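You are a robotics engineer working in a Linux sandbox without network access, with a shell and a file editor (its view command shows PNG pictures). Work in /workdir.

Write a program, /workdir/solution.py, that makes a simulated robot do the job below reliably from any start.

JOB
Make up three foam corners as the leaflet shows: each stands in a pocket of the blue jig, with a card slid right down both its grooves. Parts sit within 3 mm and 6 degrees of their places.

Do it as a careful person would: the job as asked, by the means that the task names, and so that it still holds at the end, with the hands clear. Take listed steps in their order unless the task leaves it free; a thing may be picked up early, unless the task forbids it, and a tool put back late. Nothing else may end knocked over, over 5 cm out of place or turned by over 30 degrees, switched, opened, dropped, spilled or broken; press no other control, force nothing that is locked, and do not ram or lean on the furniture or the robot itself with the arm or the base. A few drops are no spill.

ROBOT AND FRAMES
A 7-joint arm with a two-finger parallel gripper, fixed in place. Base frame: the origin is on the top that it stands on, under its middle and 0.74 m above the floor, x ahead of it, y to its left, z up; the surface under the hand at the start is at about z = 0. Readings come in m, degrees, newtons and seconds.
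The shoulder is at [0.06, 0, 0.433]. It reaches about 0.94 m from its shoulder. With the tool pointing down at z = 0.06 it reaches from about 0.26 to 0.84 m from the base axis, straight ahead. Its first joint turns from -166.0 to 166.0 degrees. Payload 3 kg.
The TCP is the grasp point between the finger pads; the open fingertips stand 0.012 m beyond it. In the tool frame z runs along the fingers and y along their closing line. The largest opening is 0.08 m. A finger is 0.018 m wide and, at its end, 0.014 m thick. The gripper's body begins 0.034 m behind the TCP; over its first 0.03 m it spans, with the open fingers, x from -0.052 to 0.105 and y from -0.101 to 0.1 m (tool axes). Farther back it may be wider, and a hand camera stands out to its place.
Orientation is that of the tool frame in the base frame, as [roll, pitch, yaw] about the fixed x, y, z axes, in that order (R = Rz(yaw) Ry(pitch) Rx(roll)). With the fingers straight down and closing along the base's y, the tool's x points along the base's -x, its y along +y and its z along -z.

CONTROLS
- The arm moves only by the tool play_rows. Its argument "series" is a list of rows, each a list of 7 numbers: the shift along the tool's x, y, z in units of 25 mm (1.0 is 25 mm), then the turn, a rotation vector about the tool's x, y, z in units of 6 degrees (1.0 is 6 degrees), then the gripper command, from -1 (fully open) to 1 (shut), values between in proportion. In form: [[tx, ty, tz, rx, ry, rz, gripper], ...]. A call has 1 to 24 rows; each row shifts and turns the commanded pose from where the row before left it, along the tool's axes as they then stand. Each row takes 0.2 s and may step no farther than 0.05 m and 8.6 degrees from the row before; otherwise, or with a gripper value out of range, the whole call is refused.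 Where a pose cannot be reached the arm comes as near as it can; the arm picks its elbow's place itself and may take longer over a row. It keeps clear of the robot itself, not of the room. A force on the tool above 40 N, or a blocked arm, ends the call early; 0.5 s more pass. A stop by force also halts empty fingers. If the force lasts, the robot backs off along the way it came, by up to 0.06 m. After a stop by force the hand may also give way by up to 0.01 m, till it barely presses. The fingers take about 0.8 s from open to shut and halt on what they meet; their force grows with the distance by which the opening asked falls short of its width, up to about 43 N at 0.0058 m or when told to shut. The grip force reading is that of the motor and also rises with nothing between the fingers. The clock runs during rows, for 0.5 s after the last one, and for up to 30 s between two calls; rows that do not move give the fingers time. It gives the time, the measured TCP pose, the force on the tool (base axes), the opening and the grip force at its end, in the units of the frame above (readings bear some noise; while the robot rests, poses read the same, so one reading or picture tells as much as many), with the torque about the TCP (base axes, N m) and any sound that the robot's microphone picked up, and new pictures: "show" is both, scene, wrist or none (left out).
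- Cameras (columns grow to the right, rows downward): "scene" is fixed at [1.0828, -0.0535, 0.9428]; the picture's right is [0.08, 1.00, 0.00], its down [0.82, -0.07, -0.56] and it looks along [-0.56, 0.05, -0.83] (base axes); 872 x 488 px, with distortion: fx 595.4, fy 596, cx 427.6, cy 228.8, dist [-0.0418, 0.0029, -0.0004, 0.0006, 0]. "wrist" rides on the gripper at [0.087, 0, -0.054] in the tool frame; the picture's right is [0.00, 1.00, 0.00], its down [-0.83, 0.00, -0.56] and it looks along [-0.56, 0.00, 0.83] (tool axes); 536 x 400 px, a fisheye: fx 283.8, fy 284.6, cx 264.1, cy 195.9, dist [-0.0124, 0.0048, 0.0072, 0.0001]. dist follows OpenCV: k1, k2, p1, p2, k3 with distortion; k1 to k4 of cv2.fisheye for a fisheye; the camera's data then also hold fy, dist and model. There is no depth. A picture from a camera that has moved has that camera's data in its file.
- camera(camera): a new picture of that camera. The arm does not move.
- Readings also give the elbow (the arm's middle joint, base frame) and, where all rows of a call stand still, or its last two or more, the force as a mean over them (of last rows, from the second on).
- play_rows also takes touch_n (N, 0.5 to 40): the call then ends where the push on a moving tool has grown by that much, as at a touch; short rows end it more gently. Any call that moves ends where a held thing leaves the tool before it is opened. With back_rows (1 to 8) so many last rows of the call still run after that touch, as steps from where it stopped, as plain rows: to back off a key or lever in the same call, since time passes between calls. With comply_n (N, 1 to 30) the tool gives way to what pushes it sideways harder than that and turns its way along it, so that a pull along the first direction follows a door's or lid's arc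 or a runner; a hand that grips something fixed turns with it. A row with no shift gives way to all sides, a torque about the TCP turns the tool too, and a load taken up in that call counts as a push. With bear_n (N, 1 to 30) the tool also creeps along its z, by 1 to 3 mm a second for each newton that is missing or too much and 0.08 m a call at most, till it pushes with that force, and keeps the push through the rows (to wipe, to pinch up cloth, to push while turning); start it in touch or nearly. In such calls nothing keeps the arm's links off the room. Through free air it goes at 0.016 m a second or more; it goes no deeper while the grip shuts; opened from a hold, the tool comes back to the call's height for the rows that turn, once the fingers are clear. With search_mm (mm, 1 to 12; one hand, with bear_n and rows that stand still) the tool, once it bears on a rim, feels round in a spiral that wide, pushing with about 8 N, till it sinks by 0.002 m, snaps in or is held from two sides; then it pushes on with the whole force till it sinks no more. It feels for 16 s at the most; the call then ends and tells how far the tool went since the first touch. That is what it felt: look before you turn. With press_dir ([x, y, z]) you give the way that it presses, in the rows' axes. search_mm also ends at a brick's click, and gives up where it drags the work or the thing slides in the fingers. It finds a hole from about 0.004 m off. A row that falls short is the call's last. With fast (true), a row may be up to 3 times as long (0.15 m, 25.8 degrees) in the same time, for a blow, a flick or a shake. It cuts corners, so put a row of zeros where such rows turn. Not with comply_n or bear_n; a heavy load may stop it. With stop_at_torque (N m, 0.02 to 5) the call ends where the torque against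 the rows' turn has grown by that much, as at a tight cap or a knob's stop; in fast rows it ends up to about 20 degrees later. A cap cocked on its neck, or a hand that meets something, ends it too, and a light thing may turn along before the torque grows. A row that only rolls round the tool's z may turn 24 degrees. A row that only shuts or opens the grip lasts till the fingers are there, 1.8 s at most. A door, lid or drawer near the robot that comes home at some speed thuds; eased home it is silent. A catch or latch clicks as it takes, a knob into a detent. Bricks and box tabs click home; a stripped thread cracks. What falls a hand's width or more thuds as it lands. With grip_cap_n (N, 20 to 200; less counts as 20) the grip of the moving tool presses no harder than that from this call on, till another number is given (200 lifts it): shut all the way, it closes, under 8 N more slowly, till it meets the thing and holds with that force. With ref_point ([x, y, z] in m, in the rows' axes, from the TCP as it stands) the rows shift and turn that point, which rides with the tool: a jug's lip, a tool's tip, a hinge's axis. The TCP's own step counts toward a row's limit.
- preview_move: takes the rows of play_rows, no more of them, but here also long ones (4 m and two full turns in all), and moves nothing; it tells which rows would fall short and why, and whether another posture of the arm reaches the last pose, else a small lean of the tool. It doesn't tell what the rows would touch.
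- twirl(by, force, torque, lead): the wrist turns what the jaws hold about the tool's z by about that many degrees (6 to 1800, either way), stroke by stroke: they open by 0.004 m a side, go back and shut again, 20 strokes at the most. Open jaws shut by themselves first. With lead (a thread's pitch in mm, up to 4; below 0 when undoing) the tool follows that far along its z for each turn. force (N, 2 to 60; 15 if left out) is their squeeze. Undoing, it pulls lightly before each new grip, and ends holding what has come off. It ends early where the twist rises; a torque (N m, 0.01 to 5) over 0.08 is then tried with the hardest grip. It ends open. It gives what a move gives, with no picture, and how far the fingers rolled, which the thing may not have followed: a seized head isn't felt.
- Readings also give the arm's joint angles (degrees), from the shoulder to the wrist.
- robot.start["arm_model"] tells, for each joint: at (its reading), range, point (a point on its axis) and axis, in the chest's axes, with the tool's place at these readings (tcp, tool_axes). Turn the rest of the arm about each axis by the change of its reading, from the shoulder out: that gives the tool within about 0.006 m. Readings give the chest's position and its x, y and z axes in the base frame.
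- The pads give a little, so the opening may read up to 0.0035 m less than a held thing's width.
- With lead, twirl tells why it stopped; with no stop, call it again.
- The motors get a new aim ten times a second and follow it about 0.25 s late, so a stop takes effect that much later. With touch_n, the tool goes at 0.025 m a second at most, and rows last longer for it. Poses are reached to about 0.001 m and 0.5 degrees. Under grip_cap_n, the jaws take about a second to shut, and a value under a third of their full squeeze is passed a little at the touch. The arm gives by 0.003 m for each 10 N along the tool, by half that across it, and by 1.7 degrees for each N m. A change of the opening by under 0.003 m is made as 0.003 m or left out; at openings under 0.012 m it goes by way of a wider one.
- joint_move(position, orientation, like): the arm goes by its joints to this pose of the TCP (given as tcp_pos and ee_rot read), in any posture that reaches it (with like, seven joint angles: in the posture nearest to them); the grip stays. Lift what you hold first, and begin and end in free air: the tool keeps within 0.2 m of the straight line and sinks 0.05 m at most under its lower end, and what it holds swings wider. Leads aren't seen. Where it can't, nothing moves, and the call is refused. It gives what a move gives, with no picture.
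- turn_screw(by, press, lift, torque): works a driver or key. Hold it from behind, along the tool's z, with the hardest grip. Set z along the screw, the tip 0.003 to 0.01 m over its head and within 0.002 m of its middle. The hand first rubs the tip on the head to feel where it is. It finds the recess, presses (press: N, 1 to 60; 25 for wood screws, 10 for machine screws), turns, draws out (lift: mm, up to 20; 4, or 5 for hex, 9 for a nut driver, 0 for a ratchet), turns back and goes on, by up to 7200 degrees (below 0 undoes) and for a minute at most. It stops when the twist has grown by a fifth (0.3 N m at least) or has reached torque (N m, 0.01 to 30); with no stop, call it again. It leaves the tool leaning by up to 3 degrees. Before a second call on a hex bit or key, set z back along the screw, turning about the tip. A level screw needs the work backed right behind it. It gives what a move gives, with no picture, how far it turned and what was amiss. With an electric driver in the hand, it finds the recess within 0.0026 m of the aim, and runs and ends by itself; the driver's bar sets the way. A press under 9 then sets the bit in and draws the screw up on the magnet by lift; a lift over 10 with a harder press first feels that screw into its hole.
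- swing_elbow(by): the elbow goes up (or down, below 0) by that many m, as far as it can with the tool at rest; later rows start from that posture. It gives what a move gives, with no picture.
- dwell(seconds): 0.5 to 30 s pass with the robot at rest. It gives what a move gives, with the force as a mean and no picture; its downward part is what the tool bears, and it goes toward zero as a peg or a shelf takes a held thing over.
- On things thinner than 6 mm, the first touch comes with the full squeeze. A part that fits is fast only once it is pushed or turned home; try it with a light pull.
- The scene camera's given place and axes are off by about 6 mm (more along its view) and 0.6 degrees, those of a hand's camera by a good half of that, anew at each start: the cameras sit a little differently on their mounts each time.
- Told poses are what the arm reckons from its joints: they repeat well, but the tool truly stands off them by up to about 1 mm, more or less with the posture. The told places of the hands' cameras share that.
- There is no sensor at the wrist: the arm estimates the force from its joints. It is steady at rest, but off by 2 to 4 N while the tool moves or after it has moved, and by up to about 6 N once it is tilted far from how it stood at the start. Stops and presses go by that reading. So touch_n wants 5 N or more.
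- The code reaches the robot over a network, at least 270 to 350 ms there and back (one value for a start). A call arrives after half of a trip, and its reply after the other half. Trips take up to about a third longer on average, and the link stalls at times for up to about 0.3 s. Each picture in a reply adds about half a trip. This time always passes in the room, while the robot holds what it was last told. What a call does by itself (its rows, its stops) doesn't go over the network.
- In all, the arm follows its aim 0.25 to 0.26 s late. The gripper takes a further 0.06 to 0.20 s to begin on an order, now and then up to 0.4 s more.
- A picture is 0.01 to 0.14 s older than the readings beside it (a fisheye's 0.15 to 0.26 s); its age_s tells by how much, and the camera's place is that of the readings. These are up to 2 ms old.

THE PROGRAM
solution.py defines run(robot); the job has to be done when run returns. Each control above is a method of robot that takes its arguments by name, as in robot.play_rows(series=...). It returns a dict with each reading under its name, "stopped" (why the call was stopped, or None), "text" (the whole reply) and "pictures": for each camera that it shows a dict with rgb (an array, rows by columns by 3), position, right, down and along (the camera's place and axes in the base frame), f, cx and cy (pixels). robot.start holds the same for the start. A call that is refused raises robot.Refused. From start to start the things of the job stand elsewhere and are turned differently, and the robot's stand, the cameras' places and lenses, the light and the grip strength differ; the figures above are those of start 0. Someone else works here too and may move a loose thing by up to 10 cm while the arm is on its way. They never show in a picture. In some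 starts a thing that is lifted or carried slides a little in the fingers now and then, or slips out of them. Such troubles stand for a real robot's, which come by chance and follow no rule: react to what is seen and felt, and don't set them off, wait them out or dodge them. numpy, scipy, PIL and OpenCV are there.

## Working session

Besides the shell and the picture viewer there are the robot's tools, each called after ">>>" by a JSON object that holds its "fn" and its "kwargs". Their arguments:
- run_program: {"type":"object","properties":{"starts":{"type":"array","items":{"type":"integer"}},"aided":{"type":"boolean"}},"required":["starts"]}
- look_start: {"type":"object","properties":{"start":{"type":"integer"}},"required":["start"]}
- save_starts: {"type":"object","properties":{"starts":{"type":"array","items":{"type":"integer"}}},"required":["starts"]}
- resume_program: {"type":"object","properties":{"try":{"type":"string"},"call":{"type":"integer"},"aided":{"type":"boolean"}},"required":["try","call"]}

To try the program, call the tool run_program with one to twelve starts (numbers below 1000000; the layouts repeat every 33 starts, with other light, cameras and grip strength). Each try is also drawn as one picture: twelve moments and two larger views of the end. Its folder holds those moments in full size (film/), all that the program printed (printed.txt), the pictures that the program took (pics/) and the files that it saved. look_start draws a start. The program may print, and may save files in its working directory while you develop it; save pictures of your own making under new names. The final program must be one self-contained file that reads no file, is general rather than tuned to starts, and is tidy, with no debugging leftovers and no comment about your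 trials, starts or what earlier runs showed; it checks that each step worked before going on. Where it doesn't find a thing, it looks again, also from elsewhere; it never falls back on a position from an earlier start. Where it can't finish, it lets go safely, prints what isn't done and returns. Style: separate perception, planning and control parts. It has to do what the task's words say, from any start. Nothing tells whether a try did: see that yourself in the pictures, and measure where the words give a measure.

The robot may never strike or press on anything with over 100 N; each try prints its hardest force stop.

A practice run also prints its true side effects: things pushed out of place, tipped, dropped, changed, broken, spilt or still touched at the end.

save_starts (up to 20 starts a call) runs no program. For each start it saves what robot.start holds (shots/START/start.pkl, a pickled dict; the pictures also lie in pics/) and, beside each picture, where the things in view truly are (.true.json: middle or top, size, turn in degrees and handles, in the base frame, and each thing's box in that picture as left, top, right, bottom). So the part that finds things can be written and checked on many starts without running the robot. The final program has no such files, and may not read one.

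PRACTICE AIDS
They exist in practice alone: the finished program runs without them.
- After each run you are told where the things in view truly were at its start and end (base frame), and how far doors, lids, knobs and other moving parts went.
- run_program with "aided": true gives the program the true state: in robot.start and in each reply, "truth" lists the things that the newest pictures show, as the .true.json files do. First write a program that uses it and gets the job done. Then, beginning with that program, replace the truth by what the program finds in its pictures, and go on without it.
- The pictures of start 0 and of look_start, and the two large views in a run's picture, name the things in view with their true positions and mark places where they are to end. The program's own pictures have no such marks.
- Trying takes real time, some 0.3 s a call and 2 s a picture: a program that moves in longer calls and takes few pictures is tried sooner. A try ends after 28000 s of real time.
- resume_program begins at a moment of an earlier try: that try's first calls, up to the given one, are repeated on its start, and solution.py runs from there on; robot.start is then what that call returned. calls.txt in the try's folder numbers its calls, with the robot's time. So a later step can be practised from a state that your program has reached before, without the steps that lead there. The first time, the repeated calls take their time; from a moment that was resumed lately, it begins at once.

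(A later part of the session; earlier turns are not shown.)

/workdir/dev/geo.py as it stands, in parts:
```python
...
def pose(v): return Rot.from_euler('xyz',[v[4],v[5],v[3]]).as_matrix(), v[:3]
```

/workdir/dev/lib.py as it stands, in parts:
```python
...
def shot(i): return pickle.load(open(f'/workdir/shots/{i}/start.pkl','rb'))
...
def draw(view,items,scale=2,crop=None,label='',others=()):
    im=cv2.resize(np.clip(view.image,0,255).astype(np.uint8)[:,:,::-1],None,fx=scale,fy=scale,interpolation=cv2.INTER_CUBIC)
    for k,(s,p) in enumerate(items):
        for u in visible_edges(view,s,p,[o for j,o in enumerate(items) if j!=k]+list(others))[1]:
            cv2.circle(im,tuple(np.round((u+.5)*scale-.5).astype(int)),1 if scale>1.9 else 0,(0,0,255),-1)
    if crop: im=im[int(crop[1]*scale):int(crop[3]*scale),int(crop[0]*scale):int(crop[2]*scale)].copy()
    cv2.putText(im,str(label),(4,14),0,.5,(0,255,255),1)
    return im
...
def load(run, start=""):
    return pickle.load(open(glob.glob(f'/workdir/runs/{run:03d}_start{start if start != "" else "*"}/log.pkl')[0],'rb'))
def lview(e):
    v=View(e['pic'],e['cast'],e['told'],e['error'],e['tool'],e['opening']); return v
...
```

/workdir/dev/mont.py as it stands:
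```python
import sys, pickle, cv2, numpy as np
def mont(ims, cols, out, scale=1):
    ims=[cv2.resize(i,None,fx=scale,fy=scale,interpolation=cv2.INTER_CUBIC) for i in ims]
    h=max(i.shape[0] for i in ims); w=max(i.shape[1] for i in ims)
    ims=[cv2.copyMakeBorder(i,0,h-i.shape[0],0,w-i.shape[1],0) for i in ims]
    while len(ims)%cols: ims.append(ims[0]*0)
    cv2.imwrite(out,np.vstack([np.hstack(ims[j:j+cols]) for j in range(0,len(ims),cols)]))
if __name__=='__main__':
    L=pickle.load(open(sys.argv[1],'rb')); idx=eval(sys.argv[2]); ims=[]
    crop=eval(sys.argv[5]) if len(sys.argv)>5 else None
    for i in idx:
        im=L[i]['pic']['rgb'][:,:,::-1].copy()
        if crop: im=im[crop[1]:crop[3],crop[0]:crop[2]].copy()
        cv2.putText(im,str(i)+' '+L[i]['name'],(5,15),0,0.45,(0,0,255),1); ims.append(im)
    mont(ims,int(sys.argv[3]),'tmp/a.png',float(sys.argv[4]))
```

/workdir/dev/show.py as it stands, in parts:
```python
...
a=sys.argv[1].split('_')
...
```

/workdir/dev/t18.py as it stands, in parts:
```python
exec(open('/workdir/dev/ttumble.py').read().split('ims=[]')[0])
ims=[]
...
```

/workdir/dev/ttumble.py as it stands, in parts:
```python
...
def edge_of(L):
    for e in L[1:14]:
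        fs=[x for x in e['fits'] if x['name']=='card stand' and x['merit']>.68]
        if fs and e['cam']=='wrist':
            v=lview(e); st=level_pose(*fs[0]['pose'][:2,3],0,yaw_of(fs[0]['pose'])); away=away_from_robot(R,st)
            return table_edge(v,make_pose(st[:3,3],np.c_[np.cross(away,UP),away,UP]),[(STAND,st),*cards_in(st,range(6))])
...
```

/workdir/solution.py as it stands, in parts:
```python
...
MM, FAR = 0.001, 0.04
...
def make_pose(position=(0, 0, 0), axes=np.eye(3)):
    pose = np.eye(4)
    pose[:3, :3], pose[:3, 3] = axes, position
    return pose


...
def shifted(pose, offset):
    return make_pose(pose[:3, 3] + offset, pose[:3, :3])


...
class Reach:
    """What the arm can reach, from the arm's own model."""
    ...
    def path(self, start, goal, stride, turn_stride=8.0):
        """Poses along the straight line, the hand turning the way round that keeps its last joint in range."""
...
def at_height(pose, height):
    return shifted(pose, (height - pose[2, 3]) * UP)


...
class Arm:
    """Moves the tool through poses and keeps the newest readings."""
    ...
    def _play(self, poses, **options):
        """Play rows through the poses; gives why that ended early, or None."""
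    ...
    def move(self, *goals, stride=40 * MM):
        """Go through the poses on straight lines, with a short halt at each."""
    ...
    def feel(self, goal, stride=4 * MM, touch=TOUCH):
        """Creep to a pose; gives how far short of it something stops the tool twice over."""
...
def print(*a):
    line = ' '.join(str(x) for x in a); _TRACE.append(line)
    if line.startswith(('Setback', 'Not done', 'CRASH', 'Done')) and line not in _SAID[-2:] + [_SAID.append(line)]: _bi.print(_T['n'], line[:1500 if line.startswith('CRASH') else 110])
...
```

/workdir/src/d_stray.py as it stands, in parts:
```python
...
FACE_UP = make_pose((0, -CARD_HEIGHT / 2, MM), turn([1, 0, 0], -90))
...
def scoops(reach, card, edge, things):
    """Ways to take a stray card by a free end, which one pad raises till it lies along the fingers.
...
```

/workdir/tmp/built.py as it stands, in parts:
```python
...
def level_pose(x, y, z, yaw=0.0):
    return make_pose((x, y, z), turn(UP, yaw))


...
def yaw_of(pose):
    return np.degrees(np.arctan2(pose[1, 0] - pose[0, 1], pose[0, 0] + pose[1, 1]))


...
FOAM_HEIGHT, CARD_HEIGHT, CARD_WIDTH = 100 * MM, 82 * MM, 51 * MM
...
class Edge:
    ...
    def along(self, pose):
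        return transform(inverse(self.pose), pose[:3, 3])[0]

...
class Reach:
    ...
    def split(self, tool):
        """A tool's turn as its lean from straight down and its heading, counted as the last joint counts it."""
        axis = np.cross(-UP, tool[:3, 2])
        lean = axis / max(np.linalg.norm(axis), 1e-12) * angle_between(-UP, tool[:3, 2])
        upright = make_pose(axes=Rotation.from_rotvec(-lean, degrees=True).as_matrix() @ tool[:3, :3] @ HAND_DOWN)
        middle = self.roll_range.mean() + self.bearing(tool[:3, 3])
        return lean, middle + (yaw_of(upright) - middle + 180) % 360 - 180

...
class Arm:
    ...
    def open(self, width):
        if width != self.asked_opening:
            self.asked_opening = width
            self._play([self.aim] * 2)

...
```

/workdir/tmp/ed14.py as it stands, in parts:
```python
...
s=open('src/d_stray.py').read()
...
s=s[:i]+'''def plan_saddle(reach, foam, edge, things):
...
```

```bash
cd /workdir && cat dev/show.py dev/lib.py | head -70; cat > tmp/m.py <<'EOF'
exec(open('/workdir/dev/lib.py').read())
ims=[]
for run,st,idx in [(45,11,[54,55,56]),(45,2,[16,50,52]),(45,17,[81,82,83]),(45,8,[39,40,41])]:
    L=load(run,st)
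    ims+=[draw(lview(L[i]),[],0.8,label=f'{run}_{st}:{i}') for i in idx]
mont(ims,3,'tmp/a.png')
EOF
python3 tmp/m.py
```

```text
# show.py run[_start] "[views]" cols scale "(crop)" [nofit]
exec(open('/workdir/dev/lib.py').read())
a=sys.argv[1].split('_')
L=load(int(a[0]),*a[1:]); idx=eval(sys.argv[2]); sc=float(sys.argv[4]); crop=eval(sys.argv[5]) if len(sys.argv)>5 else None
ims=[draw(lview(L[i]),[] if len(sys.argv)>6 else lfits(L[i]),sc,crop,f"{i} {L[i]['name']}") for i in idx]
mont(ims,int(sys.argv[3]),'/workdir/tmp/a.png')
import glob, os, json, pickle, sys
src=''.join(open(f).read() for f in sorted(glob.glob('/workdir/src/*.py')))
open('/workdir/tmp/built.py','w').write(src)
exec(compile(src,'/workdir/tmp/built.py','exec'))
sys.path.insert(0,'/workdir/dev')
from mont import mont
IDS=sorted(int(x) for x in os.listdir('/workdir/shots') if os.path.exists(f'/workdir/shots/{x}/start.pkl'))
def shot(i): return pickle.load(open(f'/workdir/shots/{i}/start.pkl','rb'))
def truth(i,cam='scene'): return json.load(open(f'/workdir/shots/{i}/pics/000_{cam}.true.json'))['things']
SOL={'corner jig':JIG,'grooved foam corner':FOAM,'card stand':STAND,'kraft facing card':CARD}
def tpose(t): return level_pose(t['centre'][0],t['centre'][1],t['centre'][2]-t['size'][2]/2,t['yaw'])
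def draw(view,items,scale=2,crop=None,label='',others=()):
    im=cv2.resize(np.clip(view.image,0,255).astype(np.uint8)[:,:,::-1],None,fx=scale,fy=scale,interpolation=cv2.INTER_CUBIC)
    for k,(s,p) in enumerate(items):
        for u in visible_edges(view,s,p,[o for j,o in enumerate(items) if j!=k]+list(others))[1]:
            cv2.circle(im,tuple(np.round((u+.5)*scale-.5).astype(int)),1 if scale>1.9 else 0,(0,0,255),-1)
    if crop: im=im[int(crop[1]*scale):int(crop[3]*scale),int(crop[0]*scale):int(crop[2]*scale)].copy()
    cv2.putText(im,str(label),(4,14),0,.5,(0,255,255),1)
    return im
np.set_printoptions(precision=2,suppress=True,linewidth=170)
def load(run, start=""):
    return pickle.load(open(glob.glob(f'/workdir/runs/{run:03d}_start{start if start != "" else "*"}/log.pkl')[0],'rb'))
def lview(e):
    v=View(e['pic'],e['cast'],e['told'],e['error'],e['tool'],e['opening']); return v
def lfits(e): return [(SOL[f['name']],f['pose']) for f in e['fits']]
```

View /workdir/tmp/a.png

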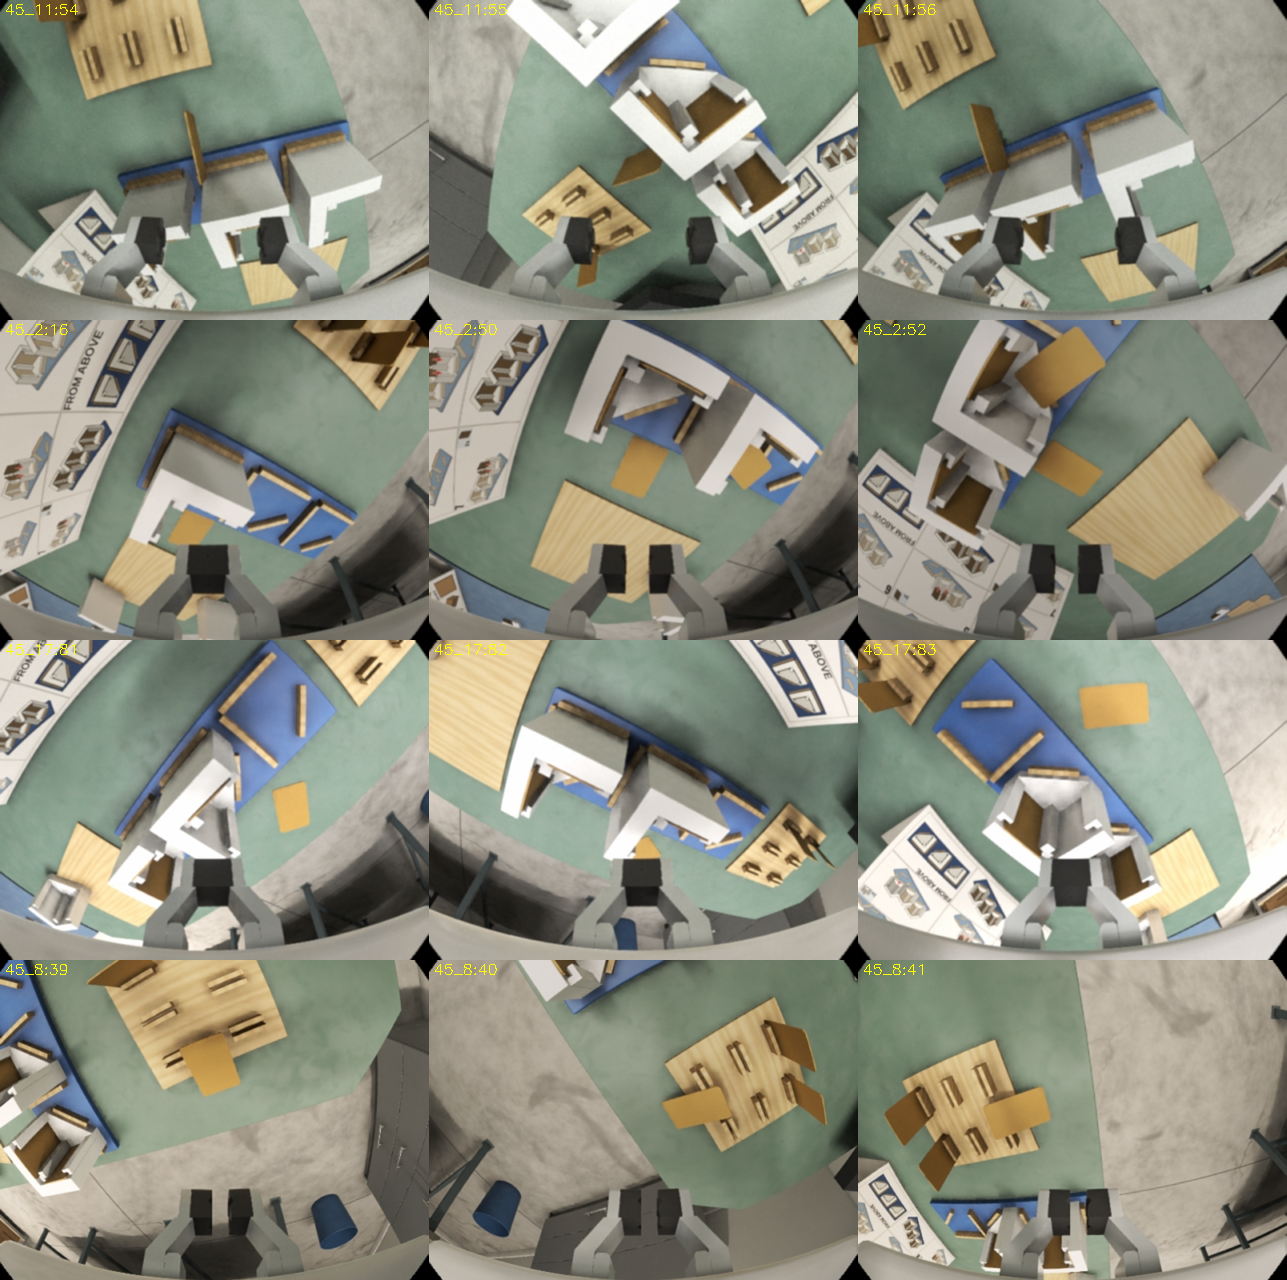

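```bash
cd /workdir && grep -E "plan_drag|plan_shove|Done stray|drag<|STOP" runs/045_start17/trace.txt | cut -c1-170 | sed -n 1,48p
```

```text
52 123s move<travel<face_wall n24 p[217.1 416.3 224.4] r[-179.9, 0.0, 0.2] w0.0 F[1.4, 1.5, -1.9] q[  34    7   34  148   -9   26 -105] STOP the held thing left the tool 
Done stray g card v3/18 0.88 t90 err [ 0.7 -1.9  0.2] 0. [([216, 464, 1], 90)]
   plan_drag ('(216.7 462.1 16.3 y0.0 t180.0)', '(156.7 536.0 15.0 y0.0 t180.0)', (0.008,)) 0.2s
64 154s open<press_and_drag<nudge_card n2 p[156.5 427.  209.8] r[179.8, -4.2, 169.1] w8.1 F[0.7, 1.1, -0.8] q[ 70   7   6 149   9  24  80]  
66 160s feel<press_and_drag<nudge_card n11 p[217.  462.2  13.8] r[179.8, -0.1, -89.8] w8.1 F[-1.1, 0.6, 0.9] q[ 65  46   3 129 -18   6  -5] STOP stopped in row 6: the for
67 162s feel<press_and_drag<nudge_card n1 p[216.8 462.   16.5] r[179.8, -0.1, -89.8] w8.1 F[-0.2, 0.9, -0.9] q[ 65  45   3 129 -18   6  -5]  
68 163s feel<press_and_drag<nudge_card n9 p[217.1 462.3  13.7] r[179.9, -0.1, -89.8] w8.1 F[1.8, 0.7, 0.2] q[ 65  46   3 129 -18   6  -5] STOP stopped in row 3: the force
69 164s drag<press_and_drag<nudge_card n24 p[217.  464.   13.9] r[179.8, -0.1, -89.8] w8.1 F[1.2, 1.1, -0.7] q[ 65  46   3 128 -18   6  -5] STOP stopped in row 4: the for
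Done stray g card v3/21 0.83 t90 err [ 0.8 -1.3  0. ] 0. [([216, 464, 1], 90)]
   plan_drag ('(216.8 462.7 16.1 y0.0 t180.0)', '(156.6 536.0 15.0 y0.0 t180.0)', (0.008,)) 0.2s
79 190s feel<press_and_drag<nudge_card n11 p[217.4 463.3  14. ] r[-180.0, 0.0, -89.6] w8.1 F[1.0, 1.6, 2.0] q[ 64  46   3 128 -21   6  -3] STOP stopped in row 5: the forc
80 191s feel<press_and_drag<nudge_card n1 p[217.2 463.3  16.6] r[-180.0, 0.0, -89.6] w8.1 F[0.1, 0.5, -1.1] q[ 64  45   3 129 -21   6  -3]  stops so far: 1, the hardest a
81 192s feel<press_and_drag<nudge_card n9 p[217.2 463.7  14. ] r[-180.0, 0.0, -89.6] w8.1 F[-1.4, 1.1, -0.2] q[ 64  46   3 128 -21   6  -3] STOP stopped in row 3: the for
82 194s drag<press_and_drag<nudge_card n24 p[216.4 463.9  13.9] r[-180.0, 0.0, -89.6] w8.1 F[0.2, 1.6, -1.8] q[ 64  46   3 128 -21   6  -3] STOP stopped in row 4: the for
Done stray g card v3/24 0.81 t90 err [ 0.3 -1.1  0. ] 0. [([216, 464, 1], 90)]
   plan_drag ('(216.3 462.9 16.1 y0.0 t180.0)', '(156.1 536.1 15.0 y0.0 t180.0)', (0.008,)) 0.2s
94 226s feel<press_and_drag<nudge_card n12 p[216.7 462.4  13.6] r[179.9, 0.0, 60.5] w8.1 F[0.6, 1.0, 0.7] q[  46   49   16  124  -57   15 -127] STOP stopped in row 6: the
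95 226s feel<press_and_drag<nudge_card n1 p[216.8 462.2  16.4] r[179.9, 0.0, 60.5] w8.1 F[1.0, 0.6, -0.8] q[  46   48   17  124  -57   15 -127]  stops so far: 2, the hard
96 228s feel<press_and_drag<nudge_card n9 p[216.5 462.3  13.9] r[179.9, 0.0, 60.5] w8.1 F[1.5, 0.6, 0.1] q[  46   49   16  124  -57   15 -127] STOP stopped in row 3: the 
97 232s drag<press_and_drag<nudge_card n24 p[178.3 509.7  13.7] r[179.9, 0.0, 60.5] w8.1 F[0.8, 1.4, -0.3] q[  50   52   20  118  -54   20 -125] STOP stopped in row 19: t
Done stray g card v3/27 0.89 t91 err [ 1.  -0.8 -0.2] -0 [([180, 510, 1], 90)]
   plan_drag ('(181.0 509.2 16.0 y0.0 t180.0)', '(150.9 536.2 15.0 y0.0 t180.0)', (0.008,)) 0.2s
111 271s feel<press_and_drag<nudge_card n11 p[181.2 509.4  13.7] r[179.8, 0.1, 90.0] w8.1 F[0.0, 0.9, 0.1] q[  59   50   12  120  -41   15 -164] STOP stopped in row 6: th
112 272s feel<press_and_drag<nudge_card n1 p[181.  509.4  16.7] r[179.8, 0.1, 90.0] w8.1 F[-0.4, 1.3, -2.1] q[  58   49   12  120  -41   15 -164]  stops so far: 3, the ha
113 273s feel<press_and_drag<nudge_card n9 p[181.2 509.9  13.8] r[179.8, 0.1, 90.0] w8.1 F[0.8, 0.4, 0.0] q[  58   50   12  120  -41   15 -164] STOP stopped in row 3: the
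114 276s drag<press_and_drag<nudge_card n13 p[151.6 536.1  13.4] r[180.0, -0.1, 90.1] w8.1 F[3.9, -3.2, 8.0] q[  61   51   14  116  -40   17 -161]  stops so far: 3, the h
Done stray g card v3/30 0.87 t89 err [ 1.  -0.6  0.2] 0. [([151, 536, 1], 90)]
   plan_drag ('(152.0 535.4 16.5 y0.0 t180.0)', '(152.0 536.5 15.0 y0.0 t180.0)', (0.008,)) 0.1s
126 313s feel<press_and_drag<nudge_card n11 p[152.8 536.2  13.9] r[180.0, 0.0, 90.3] w8.1 F[1.0, 1.9, 1.1] q[  57   52   18  115  -47   20 -157] STOP stopped in row 6: th
127 314s feel<press_and_drag<nudge_card n1 p[152.6 535.8  16.4] r[180.0, 0.0, 90.2] w8.1 F[0.6, 1.6, -2.5] q[  56   52   18  116  -47   20 -157]  stops so far: 3, the har
128 316s feel<press_and_drag<nudge_card n9 p[152.5 536.1  13.7] r[180.0, 0.0, 90.2] w8.1 F[1.2, 0.3, 0.6] q[  57   52   18  115  -47   20 -157] STOP stopped in row 3: the
129 317s drag<press_and_drag<nudge_card n3 p[152.4 536.4  13.6] r[179.9, -0.1, 90.6] w8.1 F[2.3, -1.6, 6.9] q[  57   52   18  115  -47   20 -157]  stops so far: 3, the ha
Done stray g card v3/33 0.86 t90 err [ 1.  -1.  -0.1] -0 [([151, 537, 1], 90)]
152 373s feel<return_card<retrieve_card n19 p[217.6 386.1 102.9] r[179.8, 0.1, 0.3] w0.6 F[1.0, 1.3, 1.1] q[ 52  26  10 148 -31   8 -89] STOP stopped in row 11: the force
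154 375s feel<return_card<retrieve_card n12 p[217.  385.9 102.8] r[179.8, 0.1, 0.3] w0.6 F[1.9, 1.6, 0.2] q[ 52  26  10 148 -32   8 -89] STOP stopped in row 4: the force 
169 398s move<draw_card<pick_card n5 p[216.8 415.5 178. ] r[179.9, -0.1, -0.2] w0.0 F[0.8, 1.9, -2.5] q[ 39  15  27 147 -20  20 -96] STOP stopped in row 5: the held thing
Done stray g card v3/40 0.73 t92 err [ 0.5 -0.7  1.4] 1. [([215, 383, 25], 90)]
   plan_drag ('(215.7 402.3 41.8 y0.0 t180.0)', '(175.3 536.4 15.0 y0.0 t180.0)', (0.008,)) 0.9s
183 432s open<press_and_drag<nudge_card n2 p[155.5 425.9 209.8] r[-180.0, -4.0, 169.1] w8.1 F[1.5, 0.9, -0.1] q[ 72   7   6 149   8  24  80]  stops so far: 3, the hardest
186 444s feel<press_and_drag<nudge_card n11 p[215.2 402.2  37.7] r[-179.9, 0.0, 59.3] w8.1 F[1.2, 1.2, 1.1] q[  58   39    3  139  -41    3 -138] STOP stopped in row 6: t
187 445s feel<press_and_drag<nudge_card n1 p[215.1 402.2  40.6] r[-179.9, 0.0, 59.3] w8.1 F[0.6, 1.4, -1.5] q[  58   39    3  139  -41    3 -138]  stops so far: 3, the ha
188 446s feel<press_and_drag<nudge_card n8 p[216.  402.2  37.8] r[-179.9, 0.0, 59.3] w8.1 F[-0.6, 0.2, 0.4] q[  58   39    3  139  -41    3 -138] STOP stopped in row 3: t
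189 452s drag<press_and_drag<nudge_card n24 p[190.3 484.3  14.9] r[179.9, 0.1, 59.2] w8.4 F[2.1, -3.9, 6.7] q[  60   47    9  124  -38   11 -136]  stops so far: 3, the ha
190 454s drag<press_and_drag<nudge_card n14 p[185.4 499.6  13.8] r[-179.9, 0.0, 59.7] w8.1 F[1.4, 0.0, 0.8] q[  60   48   10  122  -37   12 -136] STOP stopped in row 6: t
Done stray g card v3/43 0.85 t90 err [ 0.2 -1.3 -0.1] -0 [([197, 463, 1], 90)]
   plan_drag ('(197.2 461.7 16.0 y0.0 t180.0)', '(167.0 536.3 15.0 y0.0 t180.0)', (0.008,)) 0.2s
202 489s feel<press_and_drag<nudge_card n12 p[197.4 460.7  13.9] r[179.9, 0.1, 60.4] w8.1 F[1.2, 0.9, -0.3] q[  56   47    9  127  -46   10 -132] STOP stopped in row 6: t
203 490s feel<press_and_drag<nudge_card n1 p[197.7 461.4  16.6] r[179.9, 0.0, 60.4] w8.1 F[1.7, 0.7, -2.0] q[  56   46   10  127  -46   10 -132]  stops so far: 4, the har
```

```bash
cd /workdir && grep -hE "drag<press" runs/045_start{17,14,8}/trace.txt | grep STOP | sed -E 's/.*STOP (stopped in row [0-9]+: [a-z ]{30}).*/\1/' | sed -E 's/row [0-9]+/row/' | sort | uniq -c; grep -hE "drag<press" runs/0*/trace.txt | grep -c .;  grep -hE "drag<press" runs/0*/trace.txt | grep -c STOP; grep -E "^(69|82|97) " runs/045_start17/trace.txt | cut -c120-420; sed -n 68,70p runs/045_start17/calls.txt | cut -c1-700;  grep -E "plan_drag|plan_shove|Done stray" runs/045_start17/trace.txt | cut -c1-150 | sed -n 20,40p
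```

```text
     37 stopped in row: the force on the tool passed i
77
40
  3 128 -18   6  -5] STOP stopped in row 4: the force on the tool passed its limit at 40 N (the readings are from after the stop); the commanded pose is now the measured one stops so far: 1, the hardest at 40 N
  3 128 -21   6  -3] STOP stopped in row 4: the force on the tool passed its limit at 40 N (the readings are from after the stop); the commanded pose is now the measured one stops so far: 2, the hardest at 40 N
  20  118  -54   20 -125] STOP stopped in row 19: the force on the tool passed its limit at 40 N (the readings are from after the stop); the commanded pose is now the measured one stops so far: 3, the hardest at 40 N
68 161.5 s play_rows
69 162.9 s play_rows
70 164.5 s play_rows
Done stray g card v3/52 0.87 t90 err [ 0.6 -1.1 -0.6] 0. [([170, 537, 1], 90)]
Done stray g card v3/83 0.92 t88 err [-0.5 -1.1  1. ] 0. [([565, 317, 73], 180), ([432, 466, 1], 90)]
   plan_drag None 0.2s
   plan_shove None 0.0s
Done stray g card v3/102 0.85 t90 err [ 0.1 -1.3 -0.2] -0 [([565, 317, 73], 180), ([432, 466, 1], 90), ([134, 321, 47], 4)]
   plan_drag None 0.1s
   plan_shove None 0.0s
Done stray g card v3/109 0.88 t90 err [ 0.2 -1.2 -0.3] 0. [([565, 317, 73], 180), ([432, 466, 1], 90)]
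   plan_drag None 0.1s
   plan_shove None 0.0s
Done stray g card v3/112 0.90 t91 err [-0.4 -0.9  0.5] -0 [([565, 317, 73], 180), ([432, 466, 1], 90)]
   plan_drag None 0.1s
   plan_shove None 0.0s
Done stray g card v3/121 0.53 t47 err [-44.8 -18.6  41.8] [([565, 317, 73], 180), ([432, 466, 1], 90)]
Done stray g card v4/122 0.90 t91 err [ 0.3 -1.4  0.4] -2 [([565, 317, 73], 180), ([432, 466, 1], 90)]
   plan_drag None 0.1s
   plan_shove None 0.0s
Done stray g card v3/125 0.87 t89 err [-0.3  0.  -0. ] 1. [([565, 317, 73], 180), ([432, 466, 1], 90)]
   plan_drag None 0.1s
   plan_shove None 0.0s
Done stray g card v3/151 0.87 t90 err [ 0.1 -1.  -0.2] -0 [([565, 317, 73], 180), ([432, 466, 1], 90)]
```

```bash
cd /workdir && cat > dev/exp11.py <<'EOF'

class _R(Reach):
    def __init__(s): s.__dict__.update(_RD)
def run(robot):
    arm = Arm(robot, _R(), [])
    arm.asked_opening = 0.008
    def card():
        arm._play([arm.aim], show='scene')
        c = min((t for t in arm.reply['truth'] if 'card' in t['name'] and 'stand' not in t['name']), key=lambda t: t['centre'][2])
        return np.array(c['centre']) * 1e3, c['yaw']
    home = arm.aim.copy()
    for opening, mode, amount in [(8, 'bear', 8), (8, 'bear', 4), (8, 'pos', 1.0), (8, 'pos', 2.0), (0, 'pos', 1.0), (30, 'pos', 1.0), (30, 'bear', 5)]:
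        arm.open(opening * MM)
        for way in ((0, 1), (0, -1), (1, 0), (-1, 0)):
            arm.move(at_height(arm.aim, 0.02))
            arm.feel(at_height(arm.aim, 0.005), 3 * MM)
            z0 = arm.tool[2, 3]
            goal = shifted(arm.aim, np.r_[way, 0] * 0.035)
            if mode == 'bear':
                stop = arm._play([arm.aim] * 2 + arm.reach.path(arm.aim, goal, 4 * MM), bear_n=amount)
            else:
                arm._play([at_height(arm.aim, z0 - amount * MM)] * 2); f0 = arm.reply['ft_force']
                stop = arm._play(arm.reach.path(arm.aim, at_height(goal, arm.aim[2, 3]), 4 * MM))
            print(opening, mode, amount, way, 'z0 %.1f' % (z0 * 1e3), np.round(arm.tool[:3, 3] * 1e3, 1), arm.reply['ft_force'], (stop or '')[:20])
            if stop and way == (0, 1) and opening == 8 and amount == 8: print(arm.reply['text'][:900])
            arm.aim = arm.tool
        arm.move(at_height(arm.aim, 0.02))
        c = card(); print('   card', c)
        arm.move(make_pose([*(c[0][:2] * MM), 0.02], home[:3, :3]))
EOF
python3 - <<'EOF'
exec(open('/workdir/dev/lib.py').read())
R=Reach(shot(17))
open('/workdir/dev/rd.py','w').write('\n_RD = {k: np.array(v) for k, v in %r.items()}\n'%{k:np.asarray(v).tolist() for k,v in R.__dict__.items()})
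EOF
cat src/*.py dev/rd.py dev/exp11.py > solution.py
```

```text
(no output)
```

>>> {"fn": "resume_program", "kwargs": {"try": "045_start17", "call": 65, "aided": true}}

```text
start 17: the program crashed; ended at 156 s after 1 calls; force stops 1, the hardest at 40 N; side effects: fc card4 is still touched; fc card5 is still touched; picture: runs/046_start17/film.png
truly, at the start (base frame, m): corner jig middle [0.465, 0.337, 0.015], turned -180.0 degrees; grooved foam corner middle [0.88, 0.249, 0.056], turned -111.0 degrees; kraft facing card middle [0.217, 0.394, 0.047], turned 180.0 degrees; kraft facing card middle [0.217, 0.335, 0.047], turned 180.0 degrees; grooved foam corner middle [0.732, 0.277, 0.056], turned -88.0 degrees; kraft facing card middle [0.217, 0.284, 0.047], turned 180.0 degrees; kraft facing card middle [0.133, 0.39, 0.047], turned 180.0 degrees; grooved foam corner middle [0.778, 0.466, 0.056], turned -48.0 degrees; kraft facing card middle [0.133, 0.335, 0.047], turned 180.0 degrees; kraft facing card middle [0.133, 0.28, 0.047], turned 180.0 degrees; card stand middle [0.175, 0.337, 0.012], turned 180.0 degrees
truly, at the end (base frame, m): corner jig middle [0.465, 0.337, 0.015], turned -180.0 degrees; grooved foam corner middle [0.88, 0.249, 0.056], turned -111.0 degrees; kraft facing card middle [0.216, 0.464, 0.001], turned -180.0 degrees; kraft facing card middle [0.217, 0.336, 0.047], turned -180.0 degrees; grooved foam corner middle [0.574, 0.34, 0.064], turned -179.0 degrees; kraft facing card middle [0.217, 0.284, 0.047], turned -180.0 degrees; kraft facing card middle [0.133, 0.39, 0.047], turned -180.0 degrees; grooved foam corner middle [0.778, 0.466, 0.056], turned -48.0 degrees; kraft facing card middle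 [0.133, 0.335, 0.047], turned -180.0 degrees; kraft facing card middle [0.133, 0.28, 0.047], turned -180.0 degrees; card stand middle [0.175, 0.337, 0.012], turned -180.0 degrees
Traceback (most recent call last):
  File "solution.py", line 2440, in run
    arm.move(at_height(arm.aim, 0.02))
    ~~~~~~~~^^^^^^^^^^^^^^^^^^^^^^^^^^
  File "solution.py", line 1526, in move
    raise Trouble(stop)
<run_path>.Trouble: stopped in row 5: the force on the tool passed its limit at 40 N (the readings are from after the stop); the commanded pose is now the measured one
```

>>> {"fn": "resume_program", "kwargs": {"try": "045_start17", "call": 66, "aided": true}}

```text
start 17: the program ran to its end; ended at 419 s after 177 calls; force stops 1, the hardest at 40 N; side effects: none; picture: runs/047_start17/film.png
truly, at the start (base frame, m): corner jig middle [0.465, 0.337, 0.015], turned -180.0 degrees; grooved foam corner middle [0.88, 0.249, 0.056], turned -111.0 degrees; kraft facing card middle [0.217, 0.394, 0.047], turned 180.0 degrees; kraft facing card middle [0.217, 0.335, 0.047], turned 180.0 degrees; grooved foam corner middle [0.732, 0.277, 0.056], turned -88.0 degrees; kraft facing card middle [0.217, 0.284, 0.047], turned 180.0 degrees; kraft facing card middle [0.133, 0.39, 0.047], turned 180.0 degrees; grooved foam corner middle [0.778, 0.466, 0.056], turned -48.0 degrees; kraft facing card middle [0.133, 0.335, 0.047], turned 180.0 degrees; kraft facing card middle [0.133, 0.28, 0.047], turned 180.0 degrees; card stand middle [0.175, 0.337, 0.012], turned 180.0 degrees
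truly, at the end (base frame, m): corner jig middle [0.465, 0.337, 0.015], turned -180.0 degrees; grooved foam corner middle [0.88, 0.249, 0.056], turned -111.0 degrees; kraft facing card middle [0.232, 0.485, 0.001], turned 178.0 degrees; kraft facing card middle [0.217, 0.336, 0.047], turned -180.0 degrees; grooved foam corner middle [0.574, 0.34, 0.064], turned -179.0 degrees; kraft facing card middle [0.217, 0.284, 0.047], turned -180.0 degrees; kraft facing card middle [0.133, 0.391, 0.047], turned -180.0 degrees; grooved foam corner middle [0.778, 0.466, 0.056], turned -48.0 degrees; kraft facing card middle [0.133, 0.336, 0.047], turned -180.0 degrees; kraft facing card middle [0.133, 0.281, 0.047], turned -180.0 degrees; card stand middle [0.175, 0.337, 0.012], turned -180.0 degrees
8 bear 8 (0, 1) z0 13.8 [216.7 497.5  13.7] [1.0, -4.1, 7.4] 
8 bear 8 (0, -1) z0 13.9 [217.  465.2  13.7] [-0.4, 5.2, 6.3] 
8 bear 8 (1, 0) z0 13.7 [251.1 463.7  13.6] [-3.4, 0.8, 7.2] 
8 bear 8 (-1, 0) z0 13.9 [219.2 463.5  13.5] [3.9, -1.1, 8.8] 
   card (array([216., 468.,   1.]), -180.0)
8 bear 4 (0, 1) z0 13.8 [214.4 502.4  13.8] [1.3, -1.4, 2.1] 
8 bear 4 (0, -1) z0 13.9 [214.8 468.4  13.9] [0.2, 3.1, 4.2] 
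8 bear 4 (1, 0) z0 14.1 [250.3 467.8  13.7] [-1.2, -0.4, 4.3] 
8 bear 4 (-1, 0) z0 13.8 [215.1 468.4  13.9] [1.2, 2.0, -0.8] stopped in row 11: t
   card (array([213., 472.,   1.]), 179.0)
8 pos 1.0 (0, 1) z0 13.8 [212.9 507.6  13.8] [0.6, -2.0, 3.2] 
8 pos 1.0 (0, -1) z0 13.7 [212.4 472.5  13.9] [0.4, 3.6, 1.3] 
8 pos 1.0 (1, 0) z0 14.0 [248.3 472.3  13.5] [-1.7, 0.6, 1.5] 
8 pos 1.0 (-1, 0) z0 13.8 [212.4 472.7  13.8] [3.9, 0.6, 1.1] 
   card (array([222., 473.,   1.]), 179.0)
8 pos 2.0 (0, 1) z0 14.0 [222.  507.6  13.7] [0.6, -3.6, 5.1] 
8 pos 2.0 (0, -1) z0 13.8 [222.  473.8  13.7] [-0.2, 4.6, 1.4] 
8 pos 2.0 (1, 0) z0 13.8 [256.4 473.3  13.9] [-2.2, 0.5, 4.6] 
8 pos 2.0 (-1, 0) z0 14.1 [222.3 473.9  13.7] [2.7, 2.0, 3.1] 
   card (array([223., 477.,   1.]), 179.0)
0 pos 1.0 (0, 1) z0 13.9 [222.5 511.5  13.8] [1.4, -0.6, 2.2] 
0 pos 1.0 (0, -1) z0 14.1 [223.  476.5  13.9] [0.9, 3.7, 0.9] 
0 pos 1.0 (1, 0) z0 13.7 [258.1 477.   13.8] [-1.2, 2.0, 1.2] 
0 pos 1.0 (-1, 0) z0 13.7 [222.7 476.4  13.6] [2.4, -0.7, 3.5] 
   card (array([220., 475.,   1.]), 178.0)
30 pos 1.0 (0, 1) z0 13.8 [220.2 510.4  13.9] [1.2, -1.1, 2.8] 
30 pos 1.0 (0, -1) z0 13.9 [220.  475.1  13.9] [-0.5, 3.2, 2.9] 
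30 pos 1.0 (1, 0) z0 13.7 [255.2 474.9  13.9] [-1.8, 1.1, 1.8] 
30 pos 1.0 (-1, 0) z0 13.6 [219.9 474.9  13.7] [2.0, 0.9, 1.8] 
   card (array([230., 478.,   1.]), 178.0)
30 bear 5 (0, 1) z0 14.0 [230.7 512.8  13.9] [1.4, -3.3, 4.8] 
30 bear 5 (0, -1) z0 13.8 [230.3 480.5  13.8] [-0.2, 3.9, 4.3] 
30 bear 5 (1, 0) z0 13.9 [264.  479.4  13.6] [-4.4, 1.4, 5.7] 
30 bear 5 (-1, 0) z0 13.9 [231.  478.5  13.7] [5.2, 0.8, 3.7] 
   card (array([232., 485.,   1.]), 178.0)
```

```bash
cd /workdir && grep -E "^(11[4-9]|12[0-6]|13[0-9]|14[0-3]) " runs/045_start17/trace.txt | grep -v "look_at" | cut -c1-260 | grep -E "preview|scoop" | head; python3 - <<'EOF'
exec(open('/workdir/dev/ttumble.py').read().split('ims=[]')[0])
R=Reach(shot(17)); L=load(45,17); e=edge_of(L); print(e.pose[:3,3],yaw_of(e.pose),e.span)
for x in (0.0,0.05,0.1,0.15,0.2,0.25,0.3,0.35):
    row=[]
    for ask in (-40,-20,0,20,40):
        ok=[o for o in range(16,36,2) if any(scoops(R, e.pose@level_pose(e.along(make_pose((x,0.55,0))),-(CARD_HEIGHT/2*np.cos(np.radians(ask))-o*MM),0,ask)@FACE_UP,e,[]))]
        row.append(ok[0] if ok else None)
    print(x,row)
EOF
```

```text
139 preview_move every row is in reach
140 343s open<scoop_card<retrieve_card n2 p[ 89.9 534.7 209.3] r[179.8, -4.3, -179.7] w27.9 F[2.2, 0.5, -1.0] q[ 86  19   0 130   8  31  79]  stops so far: 3, the hardest at 40 N
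141 348s move<travel<scoop_card n24 p[147.4 584.2 192.2] r[139.2, -8.4, -10.1] w27.9 F[2.4, 3.4, 0.0] q[ 68  55  22  73 -19  98 -74]  stops so far: 3, the hardest at 40 N
142 351s move<travel<scoop_card n8 p[152.8 588.1  26.9] r[134.7, 0.7, 0.3] w27.9 F[0.7, 2.7, 0.0] q[ 73  82  20  47 -24  99 -90]  stops so far: 3, the hardest at 40 N
143 353s feel<scoop_card<retrieve_card n8 p[152.3 567.3   5.5] r[134.7, 0.7, 0.4] w27.9 F[1.8, 4.1, 1.0] q[ 71  79  20  56 -24  93 -88]  stops so far: 3, the hardest at 40 N
[0.01 0.55 0.  ] 0.043714962485983236 (np.float64(0.0), np.float64(0.39000000000000035))
0.0 [18, 18, 18, 20, 18]
0.05 [18, 18, 18, 18, 18]
0.1 [18, 20, 18, 18, 18]
0.15 [18, 20, 18, 18, 18]
0.2 [18, None, 18, 18, 18]
0.25 [None, None, None, 18, 18]
0.3 [None, None, None, 20, 18]
0.35 [None, None, None, None, 18]
```

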